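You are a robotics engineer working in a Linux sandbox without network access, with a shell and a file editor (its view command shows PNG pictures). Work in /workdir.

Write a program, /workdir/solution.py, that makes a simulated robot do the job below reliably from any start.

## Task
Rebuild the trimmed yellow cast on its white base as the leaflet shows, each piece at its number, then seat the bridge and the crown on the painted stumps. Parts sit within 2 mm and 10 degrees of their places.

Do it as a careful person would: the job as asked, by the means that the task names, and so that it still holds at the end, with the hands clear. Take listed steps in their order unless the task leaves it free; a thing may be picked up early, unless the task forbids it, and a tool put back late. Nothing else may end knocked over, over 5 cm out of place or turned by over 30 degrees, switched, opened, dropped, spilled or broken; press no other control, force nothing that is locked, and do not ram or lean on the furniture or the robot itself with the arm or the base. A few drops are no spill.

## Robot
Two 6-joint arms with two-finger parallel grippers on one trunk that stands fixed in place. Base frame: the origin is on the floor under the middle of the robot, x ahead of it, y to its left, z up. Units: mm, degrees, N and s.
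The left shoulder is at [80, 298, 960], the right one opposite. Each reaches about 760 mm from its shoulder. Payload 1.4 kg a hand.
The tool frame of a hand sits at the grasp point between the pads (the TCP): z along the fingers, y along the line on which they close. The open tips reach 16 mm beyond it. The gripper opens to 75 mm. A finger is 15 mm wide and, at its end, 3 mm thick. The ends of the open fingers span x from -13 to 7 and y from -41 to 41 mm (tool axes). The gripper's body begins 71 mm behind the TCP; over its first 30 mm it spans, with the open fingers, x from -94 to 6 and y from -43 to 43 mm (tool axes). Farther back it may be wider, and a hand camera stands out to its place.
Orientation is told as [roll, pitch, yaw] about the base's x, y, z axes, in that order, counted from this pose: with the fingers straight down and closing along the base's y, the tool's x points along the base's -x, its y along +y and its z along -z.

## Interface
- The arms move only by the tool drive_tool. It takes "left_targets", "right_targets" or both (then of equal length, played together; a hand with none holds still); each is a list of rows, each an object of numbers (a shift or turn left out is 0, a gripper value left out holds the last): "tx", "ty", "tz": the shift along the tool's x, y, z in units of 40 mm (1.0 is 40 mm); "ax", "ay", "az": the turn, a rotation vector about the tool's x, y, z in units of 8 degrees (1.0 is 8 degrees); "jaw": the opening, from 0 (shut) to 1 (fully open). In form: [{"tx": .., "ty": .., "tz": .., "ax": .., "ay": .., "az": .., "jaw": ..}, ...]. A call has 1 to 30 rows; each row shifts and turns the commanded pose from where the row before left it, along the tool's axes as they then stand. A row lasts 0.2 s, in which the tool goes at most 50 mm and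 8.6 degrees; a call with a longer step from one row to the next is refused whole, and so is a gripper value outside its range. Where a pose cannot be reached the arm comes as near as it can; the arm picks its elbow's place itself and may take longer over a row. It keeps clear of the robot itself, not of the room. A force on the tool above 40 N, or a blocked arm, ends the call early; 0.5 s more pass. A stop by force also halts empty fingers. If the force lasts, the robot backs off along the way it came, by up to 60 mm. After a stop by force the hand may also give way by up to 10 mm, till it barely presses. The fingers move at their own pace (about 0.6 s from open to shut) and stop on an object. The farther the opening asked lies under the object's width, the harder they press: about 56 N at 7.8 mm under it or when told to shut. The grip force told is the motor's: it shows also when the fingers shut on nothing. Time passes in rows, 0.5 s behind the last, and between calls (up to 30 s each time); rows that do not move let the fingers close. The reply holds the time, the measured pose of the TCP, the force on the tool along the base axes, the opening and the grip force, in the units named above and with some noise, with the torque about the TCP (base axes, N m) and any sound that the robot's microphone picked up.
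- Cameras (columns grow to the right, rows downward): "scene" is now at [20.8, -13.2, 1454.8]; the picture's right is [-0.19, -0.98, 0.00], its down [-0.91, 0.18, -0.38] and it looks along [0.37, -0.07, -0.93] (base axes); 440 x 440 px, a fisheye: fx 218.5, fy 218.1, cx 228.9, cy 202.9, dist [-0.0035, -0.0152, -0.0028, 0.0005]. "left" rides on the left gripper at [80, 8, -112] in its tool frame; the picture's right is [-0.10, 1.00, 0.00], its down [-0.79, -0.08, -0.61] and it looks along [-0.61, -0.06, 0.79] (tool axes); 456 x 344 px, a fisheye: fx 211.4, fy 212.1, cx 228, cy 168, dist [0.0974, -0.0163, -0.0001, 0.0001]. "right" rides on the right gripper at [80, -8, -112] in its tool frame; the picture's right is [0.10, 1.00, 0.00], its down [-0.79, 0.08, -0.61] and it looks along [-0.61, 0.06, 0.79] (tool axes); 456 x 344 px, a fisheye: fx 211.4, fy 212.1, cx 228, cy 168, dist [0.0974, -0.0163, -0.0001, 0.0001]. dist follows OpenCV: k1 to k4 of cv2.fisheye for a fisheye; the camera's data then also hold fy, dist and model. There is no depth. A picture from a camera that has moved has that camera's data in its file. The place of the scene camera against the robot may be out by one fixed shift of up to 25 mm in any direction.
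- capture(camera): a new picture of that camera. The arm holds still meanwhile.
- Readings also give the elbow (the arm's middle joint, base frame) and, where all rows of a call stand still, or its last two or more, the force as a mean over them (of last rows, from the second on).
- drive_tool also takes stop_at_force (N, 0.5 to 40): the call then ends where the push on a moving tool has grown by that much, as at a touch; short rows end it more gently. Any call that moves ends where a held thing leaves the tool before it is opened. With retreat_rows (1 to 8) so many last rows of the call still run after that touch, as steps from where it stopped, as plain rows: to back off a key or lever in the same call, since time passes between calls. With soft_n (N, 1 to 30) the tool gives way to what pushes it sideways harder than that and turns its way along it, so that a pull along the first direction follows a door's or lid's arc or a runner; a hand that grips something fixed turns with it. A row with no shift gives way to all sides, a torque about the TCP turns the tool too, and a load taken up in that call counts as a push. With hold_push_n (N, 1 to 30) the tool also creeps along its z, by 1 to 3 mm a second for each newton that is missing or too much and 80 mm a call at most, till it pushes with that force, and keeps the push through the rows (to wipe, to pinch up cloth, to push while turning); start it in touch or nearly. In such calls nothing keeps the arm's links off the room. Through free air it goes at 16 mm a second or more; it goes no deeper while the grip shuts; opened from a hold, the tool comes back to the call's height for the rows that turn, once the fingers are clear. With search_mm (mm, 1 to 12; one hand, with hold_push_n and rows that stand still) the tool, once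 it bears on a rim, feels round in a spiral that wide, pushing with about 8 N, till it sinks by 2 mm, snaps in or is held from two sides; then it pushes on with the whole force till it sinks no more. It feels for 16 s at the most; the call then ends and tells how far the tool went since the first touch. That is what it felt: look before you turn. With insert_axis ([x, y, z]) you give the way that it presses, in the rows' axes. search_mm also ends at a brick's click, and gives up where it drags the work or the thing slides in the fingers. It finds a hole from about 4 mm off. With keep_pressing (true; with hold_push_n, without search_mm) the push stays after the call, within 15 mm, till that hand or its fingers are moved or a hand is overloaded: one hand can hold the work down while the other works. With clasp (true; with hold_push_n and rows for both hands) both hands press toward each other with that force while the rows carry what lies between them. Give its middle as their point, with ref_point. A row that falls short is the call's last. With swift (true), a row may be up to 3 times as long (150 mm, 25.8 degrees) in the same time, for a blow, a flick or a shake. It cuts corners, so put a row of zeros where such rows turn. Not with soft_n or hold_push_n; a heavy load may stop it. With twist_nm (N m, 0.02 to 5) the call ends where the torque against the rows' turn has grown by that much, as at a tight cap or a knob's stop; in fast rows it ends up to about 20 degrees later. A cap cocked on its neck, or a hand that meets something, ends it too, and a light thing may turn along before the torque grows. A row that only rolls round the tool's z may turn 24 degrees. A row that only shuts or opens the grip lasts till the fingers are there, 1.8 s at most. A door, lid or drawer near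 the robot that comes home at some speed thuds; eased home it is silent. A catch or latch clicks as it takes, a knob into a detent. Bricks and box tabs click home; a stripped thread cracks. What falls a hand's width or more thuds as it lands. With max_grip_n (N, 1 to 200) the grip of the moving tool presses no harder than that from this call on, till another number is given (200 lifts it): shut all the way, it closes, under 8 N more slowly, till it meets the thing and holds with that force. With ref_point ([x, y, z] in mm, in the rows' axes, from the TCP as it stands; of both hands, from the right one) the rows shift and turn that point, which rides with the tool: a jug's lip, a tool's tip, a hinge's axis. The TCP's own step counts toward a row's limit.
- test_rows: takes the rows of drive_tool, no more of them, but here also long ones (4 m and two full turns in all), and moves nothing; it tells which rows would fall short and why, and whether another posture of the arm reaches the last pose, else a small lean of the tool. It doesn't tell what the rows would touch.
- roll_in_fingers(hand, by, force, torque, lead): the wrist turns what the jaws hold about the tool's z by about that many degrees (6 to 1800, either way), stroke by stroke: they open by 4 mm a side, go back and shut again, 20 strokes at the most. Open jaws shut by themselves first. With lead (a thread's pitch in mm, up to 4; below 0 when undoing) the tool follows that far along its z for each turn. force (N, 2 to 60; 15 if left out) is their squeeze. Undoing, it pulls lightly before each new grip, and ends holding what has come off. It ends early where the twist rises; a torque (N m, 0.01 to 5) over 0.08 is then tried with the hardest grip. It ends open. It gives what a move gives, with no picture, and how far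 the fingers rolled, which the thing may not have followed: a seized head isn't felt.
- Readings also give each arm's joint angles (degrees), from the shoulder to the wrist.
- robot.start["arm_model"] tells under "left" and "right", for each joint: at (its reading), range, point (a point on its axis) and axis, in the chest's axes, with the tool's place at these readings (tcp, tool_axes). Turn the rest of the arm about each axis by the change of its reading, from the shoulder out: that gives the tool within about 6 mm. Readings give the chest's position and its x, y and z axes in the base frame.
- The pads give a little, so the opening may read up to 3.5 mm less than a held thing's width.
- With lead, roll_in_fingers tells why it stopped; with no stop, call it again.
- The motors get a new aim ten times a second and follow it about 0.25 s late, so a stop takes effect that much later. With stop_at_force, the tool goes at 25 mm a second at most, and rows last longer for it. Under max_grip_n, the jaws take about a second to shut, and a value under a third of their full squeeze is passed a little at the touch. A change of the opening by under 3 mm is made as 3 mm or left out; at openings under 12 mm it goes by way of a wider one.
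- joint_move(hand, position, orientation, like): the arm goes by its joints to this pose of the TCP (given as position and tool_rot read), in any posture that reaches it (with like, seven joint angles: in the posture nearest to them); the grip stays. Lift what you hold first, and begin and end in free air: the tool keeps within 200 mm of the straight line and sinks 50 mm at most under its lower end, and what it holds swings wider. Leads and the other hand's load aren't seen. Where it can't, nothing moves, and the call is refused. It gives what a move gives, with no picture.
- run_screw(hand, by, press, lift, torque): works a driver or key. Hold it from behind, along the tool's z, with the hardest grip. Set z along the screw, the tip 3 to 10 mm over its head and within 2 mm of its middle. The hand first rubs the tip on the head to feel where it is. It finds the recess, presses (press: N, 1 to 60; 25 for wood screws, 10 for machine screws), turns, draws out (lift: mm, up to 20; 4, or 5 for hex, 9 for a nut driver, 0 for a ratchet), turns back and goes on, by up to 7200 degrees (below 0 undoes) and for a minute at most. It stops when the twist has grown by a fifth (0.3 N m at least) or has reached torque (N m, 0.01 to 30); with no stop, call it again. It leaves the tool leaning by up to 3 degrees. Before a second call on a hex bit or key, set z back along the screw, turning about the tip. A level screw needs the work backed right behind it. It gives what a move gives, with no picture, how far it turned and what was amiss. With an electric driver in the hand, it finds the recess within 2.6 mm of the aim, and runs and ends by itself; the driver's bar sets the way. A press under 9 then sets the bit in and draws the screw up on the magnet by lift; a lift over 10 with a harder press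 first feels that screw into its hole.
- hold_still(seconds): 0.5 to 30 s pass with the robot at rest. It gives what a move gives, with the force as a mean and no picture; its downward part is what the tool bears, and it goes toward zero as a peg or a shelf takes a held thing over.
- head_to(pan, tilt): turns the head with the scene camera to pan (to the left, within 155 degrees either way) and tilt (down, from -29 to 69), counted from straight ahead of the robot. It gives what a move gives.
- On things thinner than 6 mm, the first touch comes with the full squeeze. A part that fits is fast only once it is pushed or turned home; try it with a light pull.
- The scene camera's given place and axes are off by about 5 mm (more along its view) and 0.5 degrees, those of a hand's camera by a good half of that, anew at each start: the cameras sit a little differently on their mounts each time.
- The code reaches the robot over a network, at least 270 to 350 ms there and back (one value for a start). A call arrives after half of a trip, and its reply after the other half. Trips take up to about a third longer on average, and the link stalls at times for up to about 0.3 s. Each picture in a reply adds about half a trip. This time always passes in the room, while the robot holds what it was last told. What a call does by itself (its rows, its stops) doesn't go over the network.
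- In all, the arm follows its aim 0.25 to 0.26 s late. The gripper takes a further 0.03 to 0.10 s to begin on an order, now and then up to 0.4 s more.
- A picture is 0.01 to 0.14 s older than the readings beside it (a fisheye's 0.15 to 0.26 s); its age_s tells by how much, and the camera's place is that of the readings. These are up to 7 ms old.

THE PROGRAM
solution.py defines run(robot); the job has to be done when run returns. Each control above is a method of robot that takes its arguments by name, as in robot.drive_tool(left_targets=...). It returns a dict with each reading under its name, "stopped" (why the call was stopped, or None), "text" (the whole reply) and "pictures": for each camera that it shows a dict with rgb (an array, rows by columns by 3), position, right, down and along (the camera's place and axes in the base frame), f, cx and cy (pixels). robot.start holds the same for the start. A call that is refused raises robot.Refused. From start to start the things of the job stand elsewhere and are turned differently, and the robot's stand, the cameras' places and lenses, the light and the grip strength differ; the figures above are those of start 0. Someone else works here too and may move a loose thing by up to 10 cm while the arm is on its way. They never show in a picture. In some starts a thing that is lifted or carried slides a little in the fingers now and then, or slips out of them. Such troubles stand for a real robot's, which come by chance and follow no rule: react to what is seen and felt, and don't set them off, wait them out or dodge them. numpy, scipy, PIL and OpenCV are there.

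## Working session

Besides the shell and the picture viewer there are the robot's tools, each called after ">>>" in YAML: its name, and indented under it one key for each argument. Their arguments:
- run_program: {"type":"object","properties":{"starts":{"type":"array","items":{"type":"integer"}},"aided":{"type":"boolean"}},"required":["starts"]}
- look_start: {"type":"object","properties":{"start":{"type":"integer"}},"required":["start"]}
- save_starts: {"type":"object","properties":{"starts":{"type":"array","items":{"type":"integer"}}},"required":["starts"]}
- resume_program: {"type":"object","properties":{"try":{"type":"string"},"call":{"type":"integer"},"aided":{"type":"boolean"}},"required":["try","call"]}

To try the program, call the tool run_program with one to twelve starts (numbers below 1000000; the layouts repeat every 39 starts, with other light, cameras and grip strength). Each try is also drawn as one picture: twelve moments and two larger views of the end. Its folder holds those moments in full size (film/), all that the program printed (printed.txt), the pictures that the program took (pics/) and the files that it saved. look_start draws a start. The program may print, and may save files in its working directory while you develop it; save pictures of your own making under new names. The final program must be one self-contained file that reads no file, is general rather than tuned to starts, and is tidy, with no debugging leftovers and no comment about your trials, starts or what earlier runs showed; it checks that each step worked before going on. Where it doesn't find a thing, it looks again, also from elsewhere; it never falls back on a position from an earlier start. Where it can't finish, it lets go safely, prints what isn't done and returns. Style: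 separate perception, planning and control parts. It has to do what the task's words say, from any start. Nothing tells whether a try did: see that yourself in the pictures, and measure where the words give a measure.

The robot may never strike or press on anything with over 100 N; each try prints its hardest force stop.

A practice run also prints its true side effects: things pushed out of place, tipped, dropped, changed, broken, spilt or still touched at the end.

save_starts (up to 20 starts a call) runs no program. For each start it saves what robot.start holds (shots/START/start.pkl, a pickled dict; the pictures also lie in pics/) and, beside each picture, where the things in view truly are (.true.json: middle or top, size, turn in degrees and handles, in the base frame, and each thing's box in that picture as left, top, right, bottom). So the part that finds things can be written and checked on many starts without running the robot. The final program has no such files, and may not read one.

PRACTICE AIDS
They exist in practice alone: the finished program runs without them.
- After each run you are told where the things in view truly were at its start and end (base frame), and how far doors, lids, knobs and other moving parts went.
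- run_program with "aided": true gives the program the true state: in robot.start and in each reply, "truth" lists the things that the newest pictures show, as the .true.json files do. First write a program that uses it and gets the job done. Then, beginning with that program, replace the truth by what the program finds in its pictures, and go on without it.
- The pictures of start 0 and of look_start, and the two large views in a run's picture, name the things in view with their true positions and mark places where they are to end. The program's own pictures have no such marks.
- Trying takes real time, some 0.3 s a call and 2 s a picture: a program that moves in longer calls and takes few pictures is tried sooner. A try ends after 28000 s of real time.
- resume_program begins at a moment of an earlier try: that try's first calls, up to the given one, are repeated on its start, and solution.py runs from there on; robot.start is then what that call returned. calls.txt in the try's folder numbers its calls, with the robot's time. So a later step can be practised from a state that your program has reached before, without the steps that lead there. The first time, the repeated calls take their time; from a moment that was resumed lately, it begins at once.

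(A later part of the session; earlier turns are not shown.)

```bash
cd /workdir && cat src/75_handling.py
```

```text
# ======================================================================================
# Control: picking parts up, putting them down and seating them.
# ======================================================================================

@dataclass
class Hold:
    """A part in a hand: the grip that was meant, its pose in the tool's frame, and the opening that was read on it."""
    arm: Arm
    find: Find
    grip: Grips
    pose: np.ndarray
    opening: float
    doubt: float

    @property
    def part(self):
        return self.find.part

    @property
    def square_pose(self):
        return squared(self.pose, self.grip.poses)

    @property
    def load(self):
        return apply(self.pose, self.part.hull)

    @property
    def foot(self):
        """The middle of the part's lower end, in the tool's frame."""
        return apply(self.pose, (0, 0, -self.part.foot))

    def tool_for(self, pose):
        return pose @ inverse(self.pose)


class Aim:
    """How far a held part's foot may truly be from where it is seen, given where it came to bear.

    Places are in the seat's frame, with z the height over being home. The sight of the foot errs
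    mostly along the line of sight, and a little to the near side; a landing beside the hole tells
    by how much. Now and then the part has also slid unseen.
    """

    def __init__(self, part, sight, doubt):
        self.entry, self.window = part.entry, 1.0 if part.foot else 0.75
        random, count = np.random.default_rng(0), 12000
        errors = random.normal(size=(count, 1)) * doubt * sight + random.normal(size=(count, 3)) * (0.5, 0.5, 0.4)
        kind = random.random((count, 1))
        slides = random.normal((0, 0, -1.5), (1.2, 0.6, 2.0), (count, 3))
        self.errors = 1.3 * sight + errors * np.where(kind < 0.2, 2.0, 1.0) + slides * (kind > 0.9)
        self.belief = np.ones(count) / count
        self.lead = np.zeros(2)

    @property
    def place(self):
        """Where the foot had best be seen as it meets the hole."""
        marks = np.arange(-6, 6.1, 0.2)
        chances = ndimage.gaussian_filter(np.histogram2d(*-self.errors[:, :2].T, marks, weights=self.belief)[0], 3)
        cell = np.unravel_index(chances.argmax(), chances.shape)
        return np.r_[marks[list(cell)] + 0.1, self.entry - self.belief @ self.errors[:, 2]]

    def weigh(self, seen):
        """The belief after the foot was seen to bear somewhere."""
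        true = seen + self.errors
        over = np.exp(-(np.linalg.norm(true[:, :2], axis=1) / (self.window + 0.15)) ** 4)
        height = true[:, 2] - self.entry
        on_top = np.exp(-0.5 * (height / 0.5) ** 2) / 1.25
        sunk = ((height < 0) & (true[:, 2] > -0.8)) / (self.entry + 0.8)
        belief = self.belief * (over * (0.75 * sunk + 0.25 * on_top) + (1 - over) * (0.8 * on_top + 0.02 * sunk)
                                + 0.02 * (height > 0) + 1e-4)
        return belief / belief.sum()

    def height(self, seen):
        """How high over its home the part likely is."""
        return seen[2] + self.weigh(seen) @ self.errors[:, 2]

    def well_in(self, seen):
        """Whether the part is likely so far in that it can be let go."""
        true = seen + self.errors
        return self.weigh(seen) @ ((np.linalg.norm(true[:, :2], axis=1) < self.window + 0.8) & (true[:, 2] < 0.65 * self.entry)) > 0.65

    def missed(self, seen, aimed):
        self.lead = np.clip(0.8 * self.lead + 0.3 * np.clip(aimed[:2] - seen[:2], -2, 2), -2, 2)
        self.belief = self.weigh(seen)


class Handler(Workplace):
    GRIP_FORCE = 25.0

    def __init__(self, robot):
        super().__init__(robot)
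        self.hold = None
        self.cast_in_doubt = False

    def clear_view(self, arm, find, older=None):
        """A view of a loose part. Where something may be in the way, an older view serves, or else one from higher up."""
        for _ in range(3 * (find.floor is not None)):
            eye = arm.calibration.camera(arm.joints)[:3, 3]
            if self.room.hidden(lowest_seen(find.part, find.pose, find.floor), eye, find.part) < 3:
                break
            if older is not None:
                return older
            arm.rise(15)
        return replace(self.view(arm, find.part), shaded=True)

    def sight(self, view, find, across, up, yaw=2.0, toppled=False):
        """Fits a loose part that may be off by those spreads, or even have toppled, to a view.

        Returns its find, and its pose as this very view has it.
        """
        if find.floor is None:
            base = self.base_in(view, self.room.base, (find.part.shape, find.pose), 3.5)
            return find, base @ inverse(self.room.base) @ find.pose
        view = self.with_cast(view)
        options = []
        for reach in (0, 3 + 2 * across, 18):
            patch = Patch(find.seen_in(view), find.part.material, middle_of(np.vstack(find.lumps())), reach)
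            options.append(refit(find, [view], [patch], across, up, 0.4, 0.3 if find.part is CROWN else yaw))
            seen, fit = max(options, key=lambda item: item[0].score - 0.008 * np.sum((item[0].middle - find.middle) ** 2) / across ** 2)
            if reach and seen.score > 0.8 and fit.support > 0.45:
                break
        shot(self.active, view, 'sight', [(find.part, fit.pose)], score=seen.score, support=fit.support, d=change_between(find.pose, fit.pose), guess=find, first=yaw>2) #DEV
        if seen.score < 0.55 or fit.support < (0.2 if seen.score > 0.8 else 0.35) or (toppled and lies_otherwise(seen, view)):
            self.room.lose(find.part, find.middle)
            raise Trouble("the %s is not where it was" % find.part.name)
        self.room.loose[find.part] = seen
        return seen, turned_to(fit.pose, seen.pose, find.part.middle)

    def feel_floor(self, arm, find, tool, width):
        """Touches down beside a part with the open fingers, if there is room, to learn the height of what bears it."""
        if find.floor is None:
            return None
        drop = tip_heights(tool, width) - find.floor
        tool = lifted(tool, -drop)
        body, tips = self.room.clearance(lifted(tool, 4), width + PICK_PLAY, find.part)
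        roomy = body > 11 and tips > 1 and arm.kinematics.margin(arm.calibration.joints_for(tool)) > 2
        if not ((roomy or drop < 3) and arm.lower(tool)):
            return None
        off = tip_heights(arm.tool, width) - find.floor + 0.3
        if off > 8:
            self.room.lose(find.part, find.middle)
            raise Trouble("the fingers do not get down beside the %s" % find.part.name)
        return off

    def pick(self, find, arm, grip):
        """Takes a part with a grip and lifts it clear."""
        part, tool = find.part, find.pose @ grip.poses
        rise = hover_rise(tool, part, find.pose)
        arm.jaw = (grip.widths + PICK_PLAY) / FULL_OPENING
        self.travel(arm, arm.calibration.joints_for(lifted(tool, rise)))
        arm.reset_command()
        view = self.clear_view(arm, find)
        planned, (find, pose) = find, self.sight(view, find, 5, 2.5, 5.0)
        if np.any(np.greater(separation(planned.pose, find.pose), (12, 15))):
            raise Trouble("the %s has been moved" % part.name)

        def goal():
            tool = pose @ grip.poses
            tool = turned_to(tool, arm.tool, PAD_MIDDLE) if separation(tool, arm.tool)[1] < 3.5 else tool
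            return tool if find.floor is None else lifted(tool, max(0, find.floor + 0.6 - tip_heights(tool, grip.widths)))

        for _ in range(3):
            arm.slide(lifted(goal(), rise - 10))
            view = self.clear_view(arm, find, view)
            _, pose = self.sight(view, find, 2.5, 2.0)
            if np.linalg.norm(arm.miss(goal(), PAD_MIDDLE)[:2]) < 3:
                break
        off = self.feel_floor(arm, find, goal(), grip.widths)
        if off is not None:
            find = find.on_floor(find.floor + off, pose, view.camera[:3, 3])
            view = self.clear_view(arm, find, view)
            find, pose = self.sight(view, find, 3, 0.5)
        arm.slide(goal(), 5)
        closing = unit(arm.tool[:3, 1] * [1, 1, 0])
        axes = np.array([closing, np.cross(closing, (0, 0, 1)), (0, 0, 1)])
        allowed = np.array([2.0, 1.4, 1.2] if part in PIECES and lean(find.pose) < 1 else [2.0, 1.2, 0.8])
        for tries in range(9):
            view = self.clear_view(arm, find, view)
            _, pose = self.sight(view, find, *((2.5, 2.0) if off is None else (1.5, 0.6)))
            miss = arm.miss(goal(), PAD_MIDDLE)
            excess = np.abs(axes @ miss[:3] / allowed).max()
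            if excess < 1 + 0.15 * tries or tries == 8:
                break
            arm.nudge(miss, PAD_MIDDLE, (1, 1, 1.5, 0.25, 0.25, 0.25))
        if excess > 2.2:
            raise Trouble("the fingers do not get to the %s" % part.name)
        before = arm.tool #DEV
        arm.set_fingers(0, 7, max_grip_n=self.GRIP_FORCE)
        say('pick', part.name, arm.hand, 'tilt', round(np.degrees(np.arcsin(tool[2, 0]))), 'off', off and round(off, 1), 'tries', tries, (axes@miss[:3]).round(1), 'w', round(grip.widths, 1), arm.opening, 'sc %.2f' % find.score, 'sank', fmt(change_between(before, arm.tool))[:3]) #DEV
        self.room.lose(part, find.middle)
        self.cast_in_doubt |= find.floor is None or find.floor > BENCH + 40
        if not (2 if grip.rough else grip.widths - 4) < arm.opening < grip.widths + (4 if grip.rough else 1.5):
            raise Trouble("the fingers do not hold the %s as meant" % part.name)
        self.hold = Hold(arm, find, grip, squared(inverse(arm.tool) @ pose, grip.poses), arm.opening, 2.5 if off is None else 1.2)
        arm.rise(13, 4)
        arm.rise(24 - 10 * (not find.racked))
        self.hold.pose = self.watch_hold(self.view(arm))

    def watch_hold(self, view, cast=None):
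        """Checks the held part in a view. Returns its pose in the tool's frame."""
        hold = self.hold
        if hold.arm.opening < hold.opening - 3.5:
            raise Trouble("the %s has left the fingers" % hold.part.name)
        if hold.grip.rough:
            return hold.pose
        bodies = [] if cast is None else [(cast_shape(tuple(self.room.seated)), cast)]
        local = in_frame(replace(view, shaded=True), hold.arm.tool, bodies)
        fit, score, slid = track_held(local, hold.part, hold.pose, -hold.arm.tool[2, :3])
        shot(hold.arm, view, 'held', [(hold.part, hold.arm.tool @ fit.pose)], cast=cast, seated=list(self.room.seated), score=score, support=fit.support, held=hold.pose, d=change_between(hold.pose, fit.pose)) #DEV
        if slid:
            say('slid', fmt(change_between(hold.pose, fit.pose))) #DEV
            hold.pose, hold.doubt = fit.pose, 2.5
        return fit.pose

    def let_go(self, play):
        """Eases the grip off so that nothing is flung, opens the fingers by some play, and draws them up."""
        hold, self.hold = self.hold, None
        hold.arm.relax()
        hold.arm.set_fingers(0, 5, max_grip_n=2)
        note(kind='eased', was=hold.opening, now=hold.arm.opening, force=hold.arm.reply[hold.arm.hand + '_grip_force']) #DEV
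        hold.arm.set_fingers(hold.opening + 2.5, 4)
        hold.arm.set_fingers(hold.opening + 1 + play, max_grip_n=self.GRIP_FORCE)
        hold.arm.rise(hover_rise(hold.arm.tool, hold.part, hold.arm.tool @ hold.pose))

    def put_down(self, pose):
        """Sets the held part on the bench at a pose, and takes the hand's weight off it before letting go."""
        hold, arm = self.hold, self.hold.arm
        rest, pose = pose, poised(hold.part, pose)
        self.travel(arm, arm.calibration.joints_for(lifted(hold.tool_for(pose), 28)), hold.load)
        arm.reset_command()
        self.watch_hold(self.view(arm))
        hold.pose = hold.square_pose
        arm.slide(lifted(hold.tool_for(pose), 7))
        if not arm.lower(hold.tool_for(shift(*(arm.tool @ hold.pose - pose)[:2, 3], 0) @ pose)):
            raise Trouble("the %s does not meet the bench" % hold.part.name)
        point = hold.load[apply(arm.tool, hold.load)[:, 2].argmin()]
        free = lifted(turned_to(arm.tool, hold.tool_for(pose), point), 1.3)
        for tries in range(6):
            miss = arm.miss(free, point)
            if abs(miss[2]) < 0.9 + 0.1 * tries and np.linalg.norm(miss[3:5]) < 0.6 + 0.1 * tries:
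                break
            arm.nudge(miss, point, (0.1, 0.1, 1, 1, 1, 0.1))
        find = Find(hold.part, rest).moved_to(arm.tool @ hold.pose)
        say('put', round(lean(pose)), tries, fmt(change_between(pose, arm.tool @ hold.pose)), miss[2].round(1)) #DEV
        self.let_go(PICK_PLAY - 2)
        if hold.grip.rough or (hold.part.leans and 5 < lean(rest) < 45):
            return self.room.lose(find.part, find.middle)
        self.room.loose[find.part] = find
        self.room.map_heights()
        self.sight(self.clear_view(arm, find), find, 3, 2.5, 5.0, toppled=True)

    def base_in(self, view, guess, body, play):
        """The base's pose as a view has it, in which one more body may hide it."""
        fit = follow_base(in_frame(view, np.eye(4), [body]), guess, self.room.seated, play)
        note(kind='base', support=fit.support, evidence=fit.evidence, d=change_between(guess, fit.pose)) #DEV
        if fit.support < 0.5:
            shot(self.active, view, 'lost', [], cast=guess, seated=list(self.room.seated), support=fit.support) #DEV
            raise BaseMoved("the base is not where it was")
        return fit.pose

    def watch_seat(self, base, play=2.5):
        """Looks at the held part and the base. Returns the base's pose as this view has it, and the part's in the tool."""
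        hold, view = self.hold, self.view(self.hold.arm)
        base = self.base_in(view, base, (hold.part.shape, hold.arm.tool @ hold.pose), play)
        return base, self.watch_hold(view, base)

    def approach_seat(self, beside):
        """Brings the held part to just over a place beside its seat. Returns what watch_seat does."""
        hold, arm, part = self.hold, self.hold.arm, self.hold.part
        hover = Planner.SEAT_HOVER + part.foot - part.seat[2, 3]
        over = self.room.base @ part.seat @ shift(*beside, hover)
        self.travel(arm, arm.calibration.joints_for(hold.tool_for(over)), hold.load)
        arm.reset_command()
        base, held = self.watch_seat(self.room.base, 4.0)
        if separation(base, self.room.base)[0] > 6:
            self.room.base = shift(*base[:2, 3], BENCH + BASE_HEIGHT) @ turn("z", heading(base))
        for height in (part.entry + 13, part.entry + 4):
            for _ in range(3):
                before, goal = hold.pose, part.seat @ shift(*beside, height)
                arm.slide(base @ goal @ inverse(held), 6)
                base, held = self.watch_seat(base)
                miss = arm.miss(base @ goal @ inverse(held), hold.foot)
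                if np.linalg.norm(miss[:2]) < 3 and np.linalg.norm(miss[3:]) < 2.5 and hold.pose is before:
                    break
        return base, held

    def insert(self):
        """Touches the held part down beside its seat, pecks it in and presses it home."""
        hold, arm, part = self.hold, self.hold.arm, self.hold.part
        beside = landing_beside(part, self.room.seated)
        base, held = self.approach_seat(beside)

        def seen():
            return apply(inverse(base @ part.seat) @ arm.tool @ held, (0, 0, -part.foot)) + [0, 0, part.foot]

        sight = unit((inverse(base @ part.seat) @ arm.tool)[:3, :3] @ (hold.foot - arm.calibration.mount[:3, 3]))
        aim, aimed, bearing, pose = Aim(part, sight, hold.doubt), np.r_[beside, part.entry], False, hold.pose
        line = '' #DEV
        first = base
        for _ in range(12):
            if np.any(np.greater(separation(first, base), 5)):
                break
            arm.peck(arm.miss(base @ part.seat @ shift(*aimed + [*aim.lead, 0]) @ inverse(held), hold.foot), hold.foot, bearing)
            base, held = self.watch_seat(base)
            if hold.pose is not pose:
                aim, pose = Aim(part, sight, hold.doubt), hold.pose
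            bearing = True
            line += ' %s' % seen().round(1) #DEV
            if np.linalg.norm(seen()[:2]) > 12:
                break
            if aim.height(seen()) < part.entry - 1.0:
                for force in (6, 11, 16):
                    before = seen()[2]
                    arm.press(force, hold.foot)
                    base, held = self.watch_seat(base)
                    line += ' P%s' % seen().round(1) #DEV
                    if force > 6 and (aim.height(seen()) < 0.8 or before - seen()[2] < 0.4):
                        break
                if aim.well_in(seen()):
                    say('in', line, 'aim', aim.place.round(1), 'h %.1f' % aim.height(seen()), fmt(to_twist(inverse(base @ part.seat) @ arm.tool @ held))[3:]) #DEV
                    return self.let_go(RELEASE_PLAY - 1)
                aim.missed(seen(), seen())
                arm.relax()
                arm.rise(aim.place[2] + 3 - seen()[2], 4)
                base, held = self.watch_seat(base)
                bearing = False
            else:
                aim.missed(seen(), aimed)
            aimed = aim.place
        say('out', line) #DEV
        raise Stuck("the %s does not go in" % part.name)

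    def side_view(self, part, others=()):
        """A near, low view of a part's seat, from another side than the other views."""
        seat = self.room.base @ part.seat
        point = apply(seat, (0, 0, 4))
        sides = [unit(view.camera[:3, 3] - point) for view in others]
        view = self.close_view(point, lambda d: 2 * np.abs(d[..., 2] - 0.5) + 0.7 * np.maximum(0.7 + d @ seat[:3, 1], 0)
                               + 3 * np.maximum(-0.55 - d @ seat[:3, 0], 0) * (part in PIECES[1:])
                               + sum(2 * np.maximum(d @ side - 0.5, 0) for side in sides))
        if view is None:
            raise Trouble("no arm can look at the seat of the %s" % part.name)
        return view

    def push_home(self, part):
        """Presses on top of a part in its seat with the shut fingers."""
        room, corners = self.room, part.shape.corners
        top = np.r_[0, 0, corners[np.linalg.norm(corners[:, :2], axis=1) < 6, 2].max()]
        tools = upright_tool(*(a.ravel() for a in np.meshgrid(np.arange(0, 360, 15), np.arange(-40, 21, 8))))
        points = np.c_[np.clip(-40 * tools[:, 2, 0], -5, 6), np.zeros(len(tools)), np.full(len(tools), 16.0)]
        tools[:, :3, 3] = apply(room.base @ part.seat, top) - np.einsum("nij,nj->ni", tools[:, :3, :3], points)
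        costs = reach_costs([arm.calibration for arm in self.arms], tools, (0, 25)) + 2 * (1 + tools[:, 2, 2])
        add_crowding(room, part, costs, tools, np.zeros(len(tools)), -0.5, 2.5)
        index, best = np.unravel_index(costs.argmin(), costs.shape)
        if not np.isfinite(costs[index, best]):
            raise Trouble("no hand can press on the %s" % part.name)
        arm, tool, base = self.arms[index], inverse(room.base) @ tools[best], room.base
        arm.jaw = 0.0
        self.travel(arm, arm.calibration.joints_for(lifted(base @ tool, 25)))
        arm.reset_command()
        for height in (12, 7):
            base = follow_base(self.view(arm), base, set_in_order(room.seated + [part]), 3).pose
            arm.slide(lifted(base @ tool, height))
        if arm.lower(base @ tool):
            arm.press(12, points[best], 0.6)
            arm.relax()
        arm.rise(25)

    def check_seat(self, part):
        """Makes sure that a part sits right, pressing it home if it is high; else it counts as loose again."""
        room, views, pushes = self.room, [], 0
        while True:
            views.append(self.side_view(part, views))
            offset, score = fit_seated(views, room.base, part, room.seated)
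            shot(self.active, views[-1], 'check', [(part, room.base @ part.seat @ offset)], cast=room.base, seated=list(room.seated), score=score, d=to_twist(offset)) #DEV
            say('check', fmt(to_twist(offset))[2:], round(score, 2)) #DEV
            if sits_right(offset, score) or (pushes and sits_right(offset, score, 1.8, least=0.75)):
                room.seated = set_in_order(room.seated + [part])
                return
            if len(views) > 1:
                if not sits_right(offset, score, part.entry - 1, 15, 0.68) or pushes == 2:
                    break
                self.push_home(part)
                views, pushes = [], pushes + 1
        room.seated = [other for other in room.seated if other is not part]
        room.lose(part, (room.base @ part.seat)[:3, 3])
        if sits_right(offset, score, np.inf, 180):
            room.loose[part] = Find(part, room.base @ part.seat @ offset, floor=None)
```

```bash
cd /workdir && cat src/80_run.py
```

```text
# ======================================================================================
# The job.
# ======================================================================================

class Job(Handler):
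    def recover(self, trouble):
        """Draws the working hand clear after a step that went wrong, with its part if it still has it."""
        print("Trouble:", trouble)
        say(); budget() #DEV
        arm, hold = self.active, self.hold
        if arm is not None:
            arm.reset_command()
            if hold is not None and arm.opening < hold.opening - 3.5:
                self.hold = None
                self.room.lose(hold.part, arm.tool[:3, 3])
            if self.hold is None and 3 < arm.opening < 45 and arm.jaw == 0:
                arm.set_fingers(arm.opening + 1.7, 4)
                arm.set_fingers(arm.opening + RELEASE_PLAY)
            lowest = apply(arm.tool, PAD_CORNERS if self.hold is None else hold.load)[:, 2].min()
            over_cast = self.room.from_rim(arm.tool[:3, 3]) < 25
            floor, self.cast_in_doubt = BENCH + (BASE_HEIGHT + 33 if over_cast else 48), self.cast_in_doubt or over_cast
            if lowest < floor - 3:
                arm.rise(floor - lowest)
        if isinstance(trouble, BaseMoved):
            self.find_cast()
            self.room.map_heights()

    def persist(self, step, rounds, failure):
        """Takes a step until it works, drawing clear after each trouble."""
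        trouble = None
        for _ in range(rounds):
            try:
                if trouble is not None:
                    self.recover(trouble)
                return step(trouble)
            except Hopeless:
                raise
            except (Trouble, self.robot.Refused) as error:
                trouble = error
        raise Hopeless("%s (%s)" % (failure, trouble))

    def get_ready(self):
        """Finds the base and the leaflet, calibrates the arms and finds the parts."""
        def find_base_and_arms(_):
            if self.active is not None:
                self.park(self.active)
            self.overview()
            self.calibrate()

        def find_parts(_):
            self.survey()
            self.find_parts()

        self.persist(find_base_and_arms, 4, "the base is not found")
        self.persist(find_parts, 3, "the bench cannot be surveyed")

    def planner(self, part, shunned=(), give=0.0):
        return Planner(part, self.room, [arm.calibration for arm in self.arms], shunned, give)

    def place(self, part):
        """Takes a part to its seat, changing the grip on the way or beginning again as often as need be.

        It is left for later if one of the parts before it turns out to be missing.
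        """
        shunned, give, released = [], 0.0, False

        def attempt(trouble):
            nonlocal give, released
            if isinstance(trouble, NoGrip):
                give = min(give + 0.7, 2.8)
                if self.hold is None and part in self.room.loose:
                    self.look_around(self.room.loose[part].middle)
            stuck = isinstance(trouble, Stuck)
            for _ in range(7):
                if released:
                    self.check_seat(part)
                    released = False
                    if part not in self.room.seated:
                        raise Trouble("the %s does not sit right" % part.name)
                elif self.cast_in_doubt and self.hold is None:
                    self.review()
                if self.hold is None and self.missing()[:1] != [part]:
                    return
                find = None if self.hold else self.room.loose.get(part) or self.seek(part)
                planner = self.planner(part, shunned, give)
                if find:
                    index, grip = planner.first_grip(find)
                    shunned.append((index, grip.poses))
                    self.pick(find, self.arms[index], grip)
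                hold = self.hold
                stage = planner.destination(self.arms.index(hold.arm), hold.square_pose, hold.opening + 1, hold.arm.tool[:3, 3],
                                            hold.grip.rough or (stuck and not find), hold.find.pose[2, :3] if hold.grip.rough else None)
                if stage is None:
                    self.insert()
                    released = True
                else:
                    self.put_down(stage)
            raise Trouble("no grip on the %s has led to its seat" % part.name)

        self.persist(attempt, 14, "the %s is not seated" % part.name)

    def missing(self):
        return [part for part in PARTS if part not in self.room.seated]

    def review(self, _=None):
        """Looks over the cast from up to three sides, and checks anew the parts that are in doubt."""
        room = self.room
        for group in ((PIECES[1], PIECES[0], PIECES[2], BRIDGE), (PIECES[3], PIECES[4]), (PIECES[5], PIECES[6], CROWN)):
            parts = set_in_order(set(group) & set(room.seated))
            view = self.side_view(group[0]) if parts else None
            for part in parts:
                offset, score = fit_seated([view], room.base, part, room.seated)
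                say('review', part.name[:5], fmt(to_twist(offset))[2], round(score, 2)) if not sits_right(offset, score) else 0 #DEV
                if not sits_right(offset, score):
                    self.check_seat(part)
        self.cast_in_doubt = False

    def assemble(self):
        """Seats the parts in their order, and looks over the cast when its pieces are in and when all is."""
        for _ in range(3 * len(PARTS)):
            part = self.missing()[0]
            self.place(part)
            checkpoint(str(PARTS.index(part) + 1), self) if part in self.room.seated else 0 #DEV
            if not self.missing() or (part in PIECES and self.missing()[0] not in PIECES):
                self.persist(self.review, 3, "the cast cannot be looked over")
            if not self.missing():
                return
        raise Hopeless("the parts do not stay in place")

    def leave(self, _=None):
        """Puts down what is still held, and parks the arm."""
        if self.hold is not None:
            hold, planner = self.hold, self.planner(self.hold.part, give=2.8)
            self.put_down(planner.resting_place(self.arms.index(hold.arm), hold.square_pose, hold.opening + 1))
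        if self.active is not None:
            self.park(self.active)


def run(robot):
    job = Job(robot)
    try:
        job.get_ready()
        job.assemble()
    except Hopeless as trouble:
        print("Given up:", trouble)
    try:
        job.persist(job.leave, 3, "the arm cannot be parked")
    except Hopeless as trouble:
        print("Given up:", trouble)
    missing = [part.name for part in job.missing()]
    print("Not in place: " + ", ".join(missing) if missing else "The cast is rebuilt, with the bridge and the crown on it.")
```

```bash
cd /workdir && cat src/60_arm.py src/70_job.py
```

```text
# ======================================================================================
# Control: one arm.
# ======================================================================================

class Arm:
    """Moves an arm along paths of joints, making up for their softness, friction and play."""

    STIFFNESS = np.array([80, 80, 80, 10, 10, 10.0])
    LAG = np.array([0.30, 0.72, 0.62, 0.55, 0.42, 0.40])
    SAG = np.array([0.0, 0.12, 0.08, -0.03, 0.0, 0.0])
    PLAY = np.array([0.24, 0.0, 0.0, 0.0, 0.05, 0.04])
    LEAST_STEP = np.array([0.18, 0.35, 0.40, 0.40, 0.32, 0.22])
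    SCATTER = np.array([0.16, 0.17, 0.22, 0.17, 0.14, 0.12])

    def __init__(self, robot, hand):
        self.robot, self.hand = robot, hand
        self.calibration = Calibration(hand)
        self.kinematics = self.calibration.kinematics
        self.jaw = 1.0
        self.joints = None
        self.discords = []
        self._read(robot.start)
        self.command = self.kinematics.forward(self.motors)

    def _read(self, reply, passed=()):
        """Takes the motors' angles; the joints trail them through their play."""
        axes = Rotation.from_euler("xyz", reply[self.hand + "_tool_rot"], degrees=True).as_matrix()
        self.motors = self.kinematics.solve(make_pose(axes @ FINGERS_DOWN[:3, :3], reply[self.hand + "_position"]))
        joints = self.motors if self.joints is None else self.joints
        for command in passed:
            joints = np.clip(joints, command - self.LAG - self.PLAY, command + self.LAG + self.PLAY)
        self.joints = np.clip(joints, self.motors - self.PLAY, self.motors + self.PLAY)
        self.opening = reply[self.hand + "_width"]
        self.reply = reply

    @property
    def tool(self):
        return self.calibration.tool(self.joints)

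    @property
    def relaxed(self):
        """The command under which no joint is pulled from where it is."""
        return self.motors - self.SAG

    def reset_command(self):
        """Makes the commanded pose known again, by commanding the pose that is read."""
        command = self.kinematics.forward(self.relaxed)
        angles = Rotation.from_matrix(command[:3, :3] @ FINGERS_DOWN[:3, :3]).as_euler("xyz", degrees=True)
        try:
            self._read(self.robot.joint_move(hand=self.hand, position=command[:3, 3].tolist(), orientation=angles.tolist()))
        except self.robot.Refused:
            say('REFUSED', self.motors.round()) #DEV
            if np.abs(self.kinematics.solve(self.command) - self.motors).max() < 2:
                return
        self.command = command

    def look(self):
        """Takes a picture. Its camera's place, less its steady offset from the readings, tells where the arm has settled."""
        picture = Picture(self.robot.capture(camera=self.hand)["pictures"][self.hand], self.calibration.white)
        tool = picture.camera @ inverse(self.calibration.nominal_mount)
        self.discords.append((self.kinematics.forward(self.motors) - tool)[:3, 3])
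        motors = self.kinematics.solve(shift(*np.median(self.discords[-15:], 0)) @ tool)
        self.motors, self.joints = motors, np.clip(self.joints, motors - self.PLAY, motors + self.PLAY)
        picture.joints, picture.opening = self.joints, self.opening
        picture.camera = self.calibration.camera(self.joints)
        return picture

    def send(self, commands, **options):
        """Plays commanded joints, a row each, or more where the step is too long."""
        poses = [self.command]
        for pose in self.kinematics.forward(self.kinematics.limited(np.asarray(commands), 3)):
            count = int(np.max(np.divide(separation(poses[-1], pose), (48, 8.2)))) + 1
            poses += [between(poses[-1], pose, (k + 1) / count) for k in range(count)]
        for first in range(0, len(poses) - 1, 30):
            batch, rows = poses[first:first + 31], []
            for last, pose in zip(batch, batch[1:]):
                twist = to_twist(inverse(last) @ pose)
                steps = np.r_[twist[:3] / 40, np.degrees(twist[3:]) / 8].tolist()
                rows.append(dict(zip(("tx", "ty", "tz", "ax", "ay", "az"), steps), jaw=self.jaw))
            was = self.motors #DEV
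            reply = self.robot.drive_tool(**{self.hand + "_targets": rows}, **options)
            self._read(reply, () if reply["stopped"] else self.kinematics.solve(np.array(batch)))
            self.command = batch[-1]
            note(kind='send', hand=self.hand, by=sys._getframe(1).f_code.co_name, was=was, now=self.motors, commands=self.kinematics.solve(np.array(batch))) #DEV
            if 'short' in reply['text']: say('SHORT', reply['text'][reply['text'].index('short')-60:][:160]) #DEV
            if reply["stopped"]:
                self.reset_command()
                raise Trouble("the %s arm was stopped: %s" % (self.hand, reply["stopped"]))

    def led(self, path):
        """The commands that draw the joints along a path, and the one that lets them rest at its end."""
        steps = np.diff(np.vstack([self.joints, path]), axis=0)
        share = np.abs(steps).max(1, keepdims=True) / (np.abs(steps).max(1).sum() + 1e-9)
        ways = np.tanh((steps / (share + 1e-9) / 0.2) ** 3)
        ends = path[-1] + self.PLAY * ways[-1] + (self.motors - self.joints) * (1 - np.abs(ways[-1]))
        return list(path + (self.LAG + self.PLAY) * ways + (self.motors - self.joints) * (1 - np.abs(ways)) - self.SAG), ends - self.SAG

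    def paced(self, waypoints, speed):
        """Rows along straight stretches of joints, starting and ending gently; speed is in mm a row."""
        corners = np.vstack([self.joints, waypoints])
        fine = np.vstack([np.linspace(a, b, 12, endpoint=False) for a, b in zip(corners, corners[1:])] + [corners[-1:]])
        poses = self.kinematics.forward(fine)
        moves = np.linalg.norm(np.diff(poses[:, :3, 3], axis=0), axis=1)
        turns = Rotation.from_matrix(poses[1:, :3, :3] @ poses[:-1, :3, :3].transpose(0, 2, 1)).magnitude()
        way = np.r_[0, np.cumsum(np.maximum(moves / speed, np.degrees(turns) / min(7.0, speed / 3)) + 1e-9)]
        count = int(np.ceil(way[-1])) + 2
        pace = np.minimum(1, np.minimum(np.arange(1, count + 1), np.arange(count, 0, -1)) / 3)
        marks = np.cumsum(pace) / pace.sum() * way[-1]
        return np.array([np.interp(marks, way, column) for column in fine.T]).T

    def glide(self, waypoints, speed=38, rest=1):
        if np.abs(self.kinematics.solve(self.command) - self.motors).max() > 7:
            self.reset_command()
        commands, end = self.led(self.paced(np.atleast_2d(waypoints), speed))
        self.send(commands + commands[-1:] + [end] * rest)

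    def line_to(self, pose):
        return self.calibration.joints_for(np.array([between(self.tool, pose, f) for f in np.linspace(0, 1, 7)[1:]]))

    def slide(self, pose, speed=8):
        """Moves the tool straight to a pose, as far as the joints allow."""
        self.glide(self.kinematics.limited(self.line_to(pose)), speed)

    def rise(self, height, speed=7):
        self.slide(shift(0, 0, height) @ self.tool, speed)

    def relax(self):
        self.send([self.relaxed])

    def lower(self, pose):
        """Lowers the tool gently to about a pose, until it bears on something. Returns whether it does."""
        self.slide(shift(0, 0, -2) @ pose, 4)
        while self.tool[2, 3] > pose[2, 3] - 12:
            height = self.tool[2, 3]
            self.slide(make_pose(pose[:3, :3], (*pose[:2, 3], height - 5)), 4)
            note(kind='lower',z=height-pose[2,3],moved=height-self.tool[2,3]) #DEV
            if height - self.tool[2, 3] < 1.8:
                return True
        return False

    def set_fingers(self, opening, rows=3, **options):
        self.jaw = float(np.clip(opening / FULL_OPENING, 0, 1))
        self.send([self.kinematics.solve(self.command)] * rows, **options)

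    def jacobian(self, point):
        return self.kinematics.jacobian(self.joints + self.calibration.offsets(self.joints), point)

    def load(self, force, point):
        """What to add to a command so that a point of the tool pushes down with a force (N)."""
        return np.degrees(np.degrees(self.jacobian(point)[2]) / 1000 * -force / self.STIFFNESS)

    def miss(self, pose, point):
        """The shift (mm) and the turn (degrees) that a point of the tool lacks to be at a pose."""
        change = change_between(self.tool @ shift(*point), pose @ shift(*point))
        return np.r_[change[:3], np.degrees(change[3:])]

    def small_step(self, change, point, weights, moving=(0, 0, 0, 0, 0, 0)):
        """The joints' step that best gives a point of the tool a small shift (mm) and turn (degrees).

        A joint either sticks or slips by some tenths of a degree, so only those move that help,
        besides those that are moving anyway. The first joint has too much play to be of use.
        """
        jacobian, wanted = np.asarray(weights)[:, None] * self.jacobian(point), np.asarray(weights) * change
        best = (np.inf, np.zeros(6))
        for chosen in itertools.product((False,), *[(False, True)] * 5):
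            chosen = np.logical_or(chosen, moving)
            columns, step = jacobian[:, chosen], np.zeros(6)
            step[chosen] = np.linalg.solve(columns.T @ columns + 0.05 * np.eye(chosen.sum()), columns.T @ wanted)
            doubt = np.hypot(0.7 * self.SCATTER, np.maximum(self.LEAST_STEP - np.abs(step), 0)) * (chosen & ~np.array(moving, bool))
            spread = jacobian * doubt * np.array([1, 1, 0 if any(moving) else 1, 1, 1, 1])[:, None]
            cost = ((wanted - jacobian @ step) ** 2).sum() + (spread ** 2).sum()
            if cost < best[0]:
                best = (cost, step)
        return best[1]

    def stepped(self, step):
        """The commands that draw the joints by a small step, and that let them rest there."""
        way = np.sign(step)
        rest = np.where(way == 0, self.motors, self.joints + step + self.PLAY * way) - self.SAG
        return rest + self.LAG * way, rest

    def nudge(self, change, point, weights):
        """One small step toward a shift and a turn of a point of the tool."""
        drawn, rest = self.stepped(self.small_step(change, point, weights))
        self.send([(self.relaxed + drawn) / 2] + [drawn] * 3 + [rest])

    def peck(self, change, point, bearing):
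        """Moves a point of the tool over a surface and sets it down with a light push; the shoulder does the lifting."""
        shoulder = np.eye(6)[1]
        step = self.small_step(change, point, (1, 1, 3, 0.25, 0.25, 0.25), shoulder)
        up = shoulder / self.jacobian(point)[2, 1]
        lead = np.sign(up) * self.LAG
        drawn, rest = self.stepped(step * (1 - shoulder))
        landing = rest + step * shoulder - lead
        rows = [self.relaxed + 2 * up + lead] * 2 if bearing else []
        high = step * shoulder + 2 * up + lead if bearing else 0
        self.send(rows + [drawn + high] * 2 + [rest + high] + [landing - 1.5 * up] * 2
                  + [landing + self.load(force, point) for force in (1.5, 3, 3, 3)])

    def press(self, force, point, shake=1.0):
        """Pushes down at a point of the tool, and shakes the wrist a little so that nothing jams."""
        pushing = self.relaxed + self.load(force, point)
        sways = [(0, 0, 0, *shake * size * np.array([np.cos(a), np.sin(a), np.cos(2 * a)]))
                 for a, size in zip(np.arange(8) * np.pi / 2, (1, 1, 1, 1, 0.7, 0.7, 0.4, 0.4))]
        self.send([(self.relaxed + pushing) / 2, pushing] + [pushing + sway for sway in sways] + [pushing])


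# ======================================================================================
# Control: getting to know the bench.
# ======================================================================================

class Workplace:
    """The two arms and what is known of the bench. One arm works while the other is parked."""

    READY = np.array([0.0, -12, 112, 72, 90, 0])
    PARKED = np.array([0.0, -38, 91, 42, 90, 0])

    def __init__(self, robot):
        self.robot = robot
        self.arms = [Arm(robot, hand) for hand in ("left", "right")]
        self.room = Room()
        self.active = None

    def travel(self, arm, goal, load=None):
        if self.active not in (None, arm):
            self.park(self.active)
        self.active = arm
        opening = arm.jaw * FULL_OPENING if load is None else arm.opening
        waypoints = route(arm.calibration, self.room, arm.joints, goal, opening, load)
        if waypoints is None:
            legs = [route(arm.calibration, self.room, *ends, opening, load) for ends in ((arm.joints, self.READY), (self.READY, goal))]
            note(kind='noway',state=pickle.dumps((arm.calibration,self.room,arm.joints,goal,opening,load))) if len([e for e in LOG if e['kind']=='noway'])<2 else 0; say('via ready') #DEV
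            if any(leg is None for leg in legs):
                raise Trouble("no clear way for the %s arm" % arm.hand)
            waypoints = np.vstack(legs)
        arm.glide(waypoints, 42 if load is None else 24, rest=2)

    def park(self, arm):
        self.travel(arm, self.PARKED)
        self.active = None

    def view(self, arm, ignore=None, steadiness=(1e-3, 1e-3)):
        """Takes a picture with a hand's camera; the fingers and the loose parts, but for one, may hide things in it."""
        picture = arm.look()
        parts = [(part.shape, find.pose) for part, find in self.room.loose.items() if part is not ignore]
        return View(picture, picture.camera, [(fingers(arm.opening), arm.tool)] + parts, information(*steadiness))

    def with_cast(self, view):
        """That view, with the base and what sits on it as one more body that hides things."""
        return in_frame(view, np.eye(4), [(cast_shape(tuple(self.room.seated)), self.room.base)])

    def overview(self):
        """Parks the arms, and finds the base and the leaflet roughly with the head's camera."""
        for arm in self.arms:
            arm.reset_command()
            arm.glide(self.PARKED)
        for pan, tilt in ((0, 58), (20, 50), (-20, 66)):
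            self.robot.head_to(pan=pan, tilt=tilt)
            picture = Picture(self.robot.capture(camera="scene")["pictures"]["scene"])
            centre = find_white_disc(picture, (500, 0), (300, 400))
            if centre is not None:
                self.room.base = shift(*centre[:2], BENCH + BASE_HEIGHT)
                self.room.leaflet = find_leaflet([picture], centre, 300, (-90, 90))
            if self.room.leaflet is not None:
                return
        raise Trouble("the base or the leaflet is not to be seen")

    def calibrate(self):
        """Shows each arm the base, and its own fingers, until their places are known."""
        sightings, pictures = [], []
        for arm in self.arms:
            tried, own, gains = [], [], []
            for _ in range(14):
                seen = sum(s.calibration is arm.calibration for s in sightings)
                arm.jaw = 0.0 if seen > 1 and arm.calibration.fingers else 1.0
                tried.append(calibration_posture(arm.calibration, self.room, arm.jaw * FULL_OPENING, tried, seen > 1))
                self.travel(arm, tried[-1])
                own.append(arm.look())
                if arm.jaw:
                    sight_fingers(arm.calibration, own)
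                own[-1].camera = arm.calibration.camera(arm.joints)
                view = View(own[-1], own[-1].camera, [(fingers(arm.opening), arm.tool)])
                fit = find_base(view, self.room.base[:3, 3], 25 if seen else 60)
                if fit is None:
                    continue
                gains.append(white_gains(view.picture, fit.pose))
                sightings.append(Sighting(arm.calibration, view, fit))
                base, misfit = calibrate(sightings)
                self.room.leaflet = shift(*(base - self.room.base)[:3, 3]) @ self.room.leaflet
                self.room.base = base
                if sum(s.calibration is arm.calibration for s, m in zip(sightings, misfit) if m < 9) >= 7:
                    break
            else:
                raise Trouble("the %s camera does not see the base well" % arm.hand)
            arm.calibration.white = np.median(gains, 0)
            pictures += [(arm, picture.balanced(arm.calibration.white)) for picture in own]
            for owner, picture in pictures:
                picture.camera = owner.calibration.camera(picture.joints)
            leaflet = find_leaflet([p for _, p in pictures], self.room.leaflet[:3, 3], 60, heading(self.room.leaflet) + np.array([-8, 8]))
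            if leaflet is not None:
                self.room.leaflet, self.room.leaflet_doubt = leaflet, 8.0 if arm is self.arms[-1] else 15.0
        for _, picture in pictures:
            self.room.survey.add(picture)

    def survey(self, turned=0.0):
        """Looks over the bench in front of the leaflet with both hands' cameras."""
        middle = apply(inverse(self.room.leaflet), self.room.base[:3, 3])[0]
        targets = [apply(self.room.leaflet, (middle + x, y, 0)) for x, y in ((-170, -260), (-170, -90), (0, -90), (0, -270), (190, -260), (190, -90))]
        for arm in sorted(self.arms, key=lambda arm: arm is not self.active):
            arm.jaw = 0.0
            for target in targets:
                outward = unit((target - arm.kinematics.root) * [1, 1, 0])
                side = unit(apply(turn("z", turned), -0.45 * outward) + [0, 0, 1])
                joints, _ = posture_toward(arm.calibration, self.room, target, (200, 240, 290), lambda sides: -sides @ side, 25)
                if joints is not None:
                    self.travel(arm, joints)
                    self.room.survey.add(arm.look())

    def close_view(self, point, cost):
        """A near view of a point from the side that costs least, or None; cost rates unit vectors toward the camera."""
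        options = [(arm, *posture_toward(arm.calibration, self.room, point, (100, 120, 145, 180), cost, 14)) for arm in self.arms]
        arm, joints, _ = min(options, key=lambda option: option[2] + 0.12 * (option[0] is not self.active))
        if joints is None:
            return None
        arm.jaw = 0.0
        self.travel(arm, joints)
        return self.view(arm, None, (2.5, 1.0))

    def recognise(self, parts, views, point):
        """The likely finds at a point, on whatever may bear a part there; parts known elsewhere are less likely."""
        survey, racks = self.room.survey, self.room.survey.racks()
        on_rack, near_rack = racks[cell_of(point)], cv2.dilate(np.uint8(racks), disc(5))[cell_of(point)]
        bearers = [(True, BENCH + RACK_TOP), (False, BENCH), (False, BENCH + RACK_TOP)] if near_rack else [(False, BENCH)]
        if near_rack and not on_rack:
            bearers[:2] = bearers[1::-1]
        if point[2] > self.room.base[2, 3]:
            bearers = [(False, self.room.base[2, 3])]
        finds = []
        for racked, floor in bearers:
            along = survey.rack_heading(point) if racked else None
            yaws = range(0, 360, 12) if along is None else (along, along + 180)
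            finds += [replace(find, score=find.score - 0.1 * (find.part in self.room.loose))
                      for find in identify(parts, views, point, racked, floor, yaws)
                      if find.part is not CROWN or along is None or find.pose[:2, 0] @ turn("z", along)[:2, 0] > 0]
            if max((find.score for find in finds), default=0) > 1.0:
                break
        return sorted(finds, key=lambda find: -find.score)

    def examine(self, parts, point, least=SURE):
        """Looks at a spot from several sides, until it is plain which of the parts lies there and how.

        A view that belies a good find is set aside once, since something may have been in its way.
        """
        views, sides, finds = [], [], []
        while len(sides) < 4:
            face = finds[0].pose[:3, 1] if finds and parts[0].material == "yellow" else None
            if face is not None and max(abs(face @ side) for side in sides) > 0.55:
                face = None
            view = self.close_view(point, lambda d: np.abs(d[..., 2] - 0.65) + sum(np.maximum(d @ side - 0.4, 0) for side in sides)
                                   + (0 if face is None else 3 * np.maximum(0.7 - np.abs(d @ face), 0)))
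            if view is None:
                break
            self.room.survey.add(view.picture)
            sides.append(unit(view.camera[:3, 3] - point))
            newer = self.recognise(parts, views + [self.with_cast(view)], point)
            note(kind='examine',views=[(np.uint8(np.clip(v.picture.rgb,0,255)),v.camera,v.picture.opening,v.others[0][1]) for v in [view]],point=point,racked=bool(newer) and newer[0].racked,finds=[(f.part.name,f.pose,f.score) for f in newer],count=len(views),parts=[p.name for p in parts]) #DEV
            if not newer or newer[0].score < least - (0.15 if views else 0.35):
                if finds and finds[0].score > SURE and len(sides) == len(views) + 1:
                    continue
                return None
            views.append(self.with_cast(view))
            finds, point = newer, newer[0].middle
            rivals = [find.score for find in finds if find.part is not finds[0].part or separation(find.pose, finds[0].pose)[1] > 40]
            if len(views) > 1 and ((finds[0].racked and finds[0].part not in PIECES) or finds[0].score - max(rivals, default=0) > 0.08):
                break
        return replace(finds[0], sure=finds[0].score > SURE) if finds and finds[0].score > least else None

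    def survey_around(self, point, radius):
        """Looks at the bench around a point from several sides, in place of what was known of it."""
        pictures = []
        for arm in sorted(self.arms, key=lambda arm: arm is not self.active):
            arm.jaw = 0.0
            for _ in range(3):
                sides = [unit(picture.camera[:3, 3] - point) for picture in pictures]
                joints, _ = posture_toward(arm.calibration, self.room, point, (190, 230, 270), lambda d: (
                    2 * np.abs(d[..., 2] - 0.85) + sum(6 * np.maximum(d @ side - 0.75, 0) for side in sides)), 30)
                if joints is not None and len(pictures) < 5:
                    self.travel(arm, joints)
                    pictures.append(arm.look())
        self.room.survey.forget(point, radius)
        for picture in pictures:
            self.room.survey.add(picture)

    def find_parts(self, middle=np.zeros(3), radius=np.inf, apart=14, least=SURE):
        """Within a radius: keeps the finds that the survey bears out, and examines the spots apart from them for missing parts."""
        def explains(find, material, spot, margin=14):
            reach = np.linalg.norm(apply(find.pose, find.part.hull)[:, :2] - spot[:2], axis=1).min()
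            return reach < (margin if material == find.part.material else 1.4 * margin * (material == "porcelain"))

        def within(point, border):
            return np.linalg.norm((point - middle)[:2]) < radius - border

        room = self.room
        spots = [(material, spot) for material in ("yellow", "porcelain") for spot in room.survey.spots(material)
                 if within(spot, 0) and room.from_rim(spot) > -8 and room.from_leaflet(spot) + room.leaflet_doubt > 8]
        note(kind='spots',spots=list(spots)) #DEV
        for part, find in list(room.loose.items()):
            if within(find.middle, 15) and not any(explains(find, *spot) for spot in spots if spot[0] == part.material):
                room.lose(part, find.middle)
        settled = list(room.seated)
        while spots:
            missing = [part for part in PARTS if part not in room.loose and part not in room.seated]
            spots = [spot for spot in spots if not any(explains(find, *spot, apart) for find in room.loose.values())
                     and any(part.material == spot[0] for part in missing)]
            room.map_heights([spot for _, spot in spots])
            if spots:
                material, spot = spots.pop(0)
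                parts = [part for part in PARTS if part.material == material and part not in settled]
                find = self.examine(parts if least == SURE else [part for part in parts if part in missing], spot, least)
                earlier = find and room.loose.get(find.part)
                if earlier and np.linalg.norm(earlier.middle - find.middle) > 20:
                    settled.append(find.part)
                    spots.append((material, earlier.middle))
                if find and (not earlier or find.part in settled):
                    room.loose[find.part] = find
        room.map_heights()

    def find_cast(self):
        """Finds the base anew, near where it was."""
        room = self.room
        for half, distances in ((40, (150, 190)), (130, (230, 280)), (130, (190, 240))):
            for arm in sorted(self.arms, key=lambda arm: arm is not self.active):
                joints, _ = posture_toward(arm.calibration, room, room.base[:3, 3], distances, lambda sides: -sides[..., 2], 35)
                if joints is not None:
                    self.travel(arm, joints)
                    view = self.view(arm)
                    fit = track_base(view, room.base, room.seated)
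                    fit = fit if fit.support > 0.7 else find_base(view, room.base[:3, 3], half, room.seated)
                    if fit is not None:
                        room.base = shift(*fit.pose[:2, 3], BENCH + BASE_HEIGHT) @ turn("z", heading(fit.pose))
                        return
        raise Trouble("the base is not to be seen")

    def look_around(self, point):
        """Renews what is known of the bench and of the parts around a point."""
        point = np.r_[point[:2], BENCH]
        self.survey_around(point, 135)
        self.find_parts(point, 135)

    def search_base(self, part):
        """Looks for a piece that has come to lie on the base."""
        view = self.close_view(self.room.base[:3, 3], lambda d: -3 * d[..., 2]) if part in PIECES else None
        if view is not None:
            fit = follow_base(view, self.room.base, self.room.seated, 3.5)
            for spot in strays(view, fit.pose if fit.support > 0.3 else self.room.base, self.room.seated):
                find = None if part in self.room.loose else self.examine([part], spot)
                if find:
                    self.room.loose[part] = find
            self.room.map_heights()

    def survey_anew(self, turns):
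        say('survey anew') #DEV
        self.room.survey = Survey()
        self.find_cast()
        for turned in turns:
            self.survey(turned)
        self.find_parts()

    def seek(self, part):
        """Looks for a part near where it last was, close by the others, and all over the bench from other sides."""
        last = self.room.last_seen.pop(part, None)
        steps = [] if last is None else [lambda: self.look_around(last)]
        steps.insert(0 if last is not None and self.room.from_rim(last) < 0 else 1, lambda: self.search_base(part))
        steps.append(lambda: self.find_parts(apart=6))
        for turns in ((40, -40), (0, 80, -80)):
            steps += [functools.partial(self.survey_anew, turns), lambda: self.find_parts(apart=4, least=0.68)]
        for step in steps:
            step()
            if part in self.room.loose:
                return self.room.loose[part]
        raise Hopeless("the %s is not to be found" % part.name)
```

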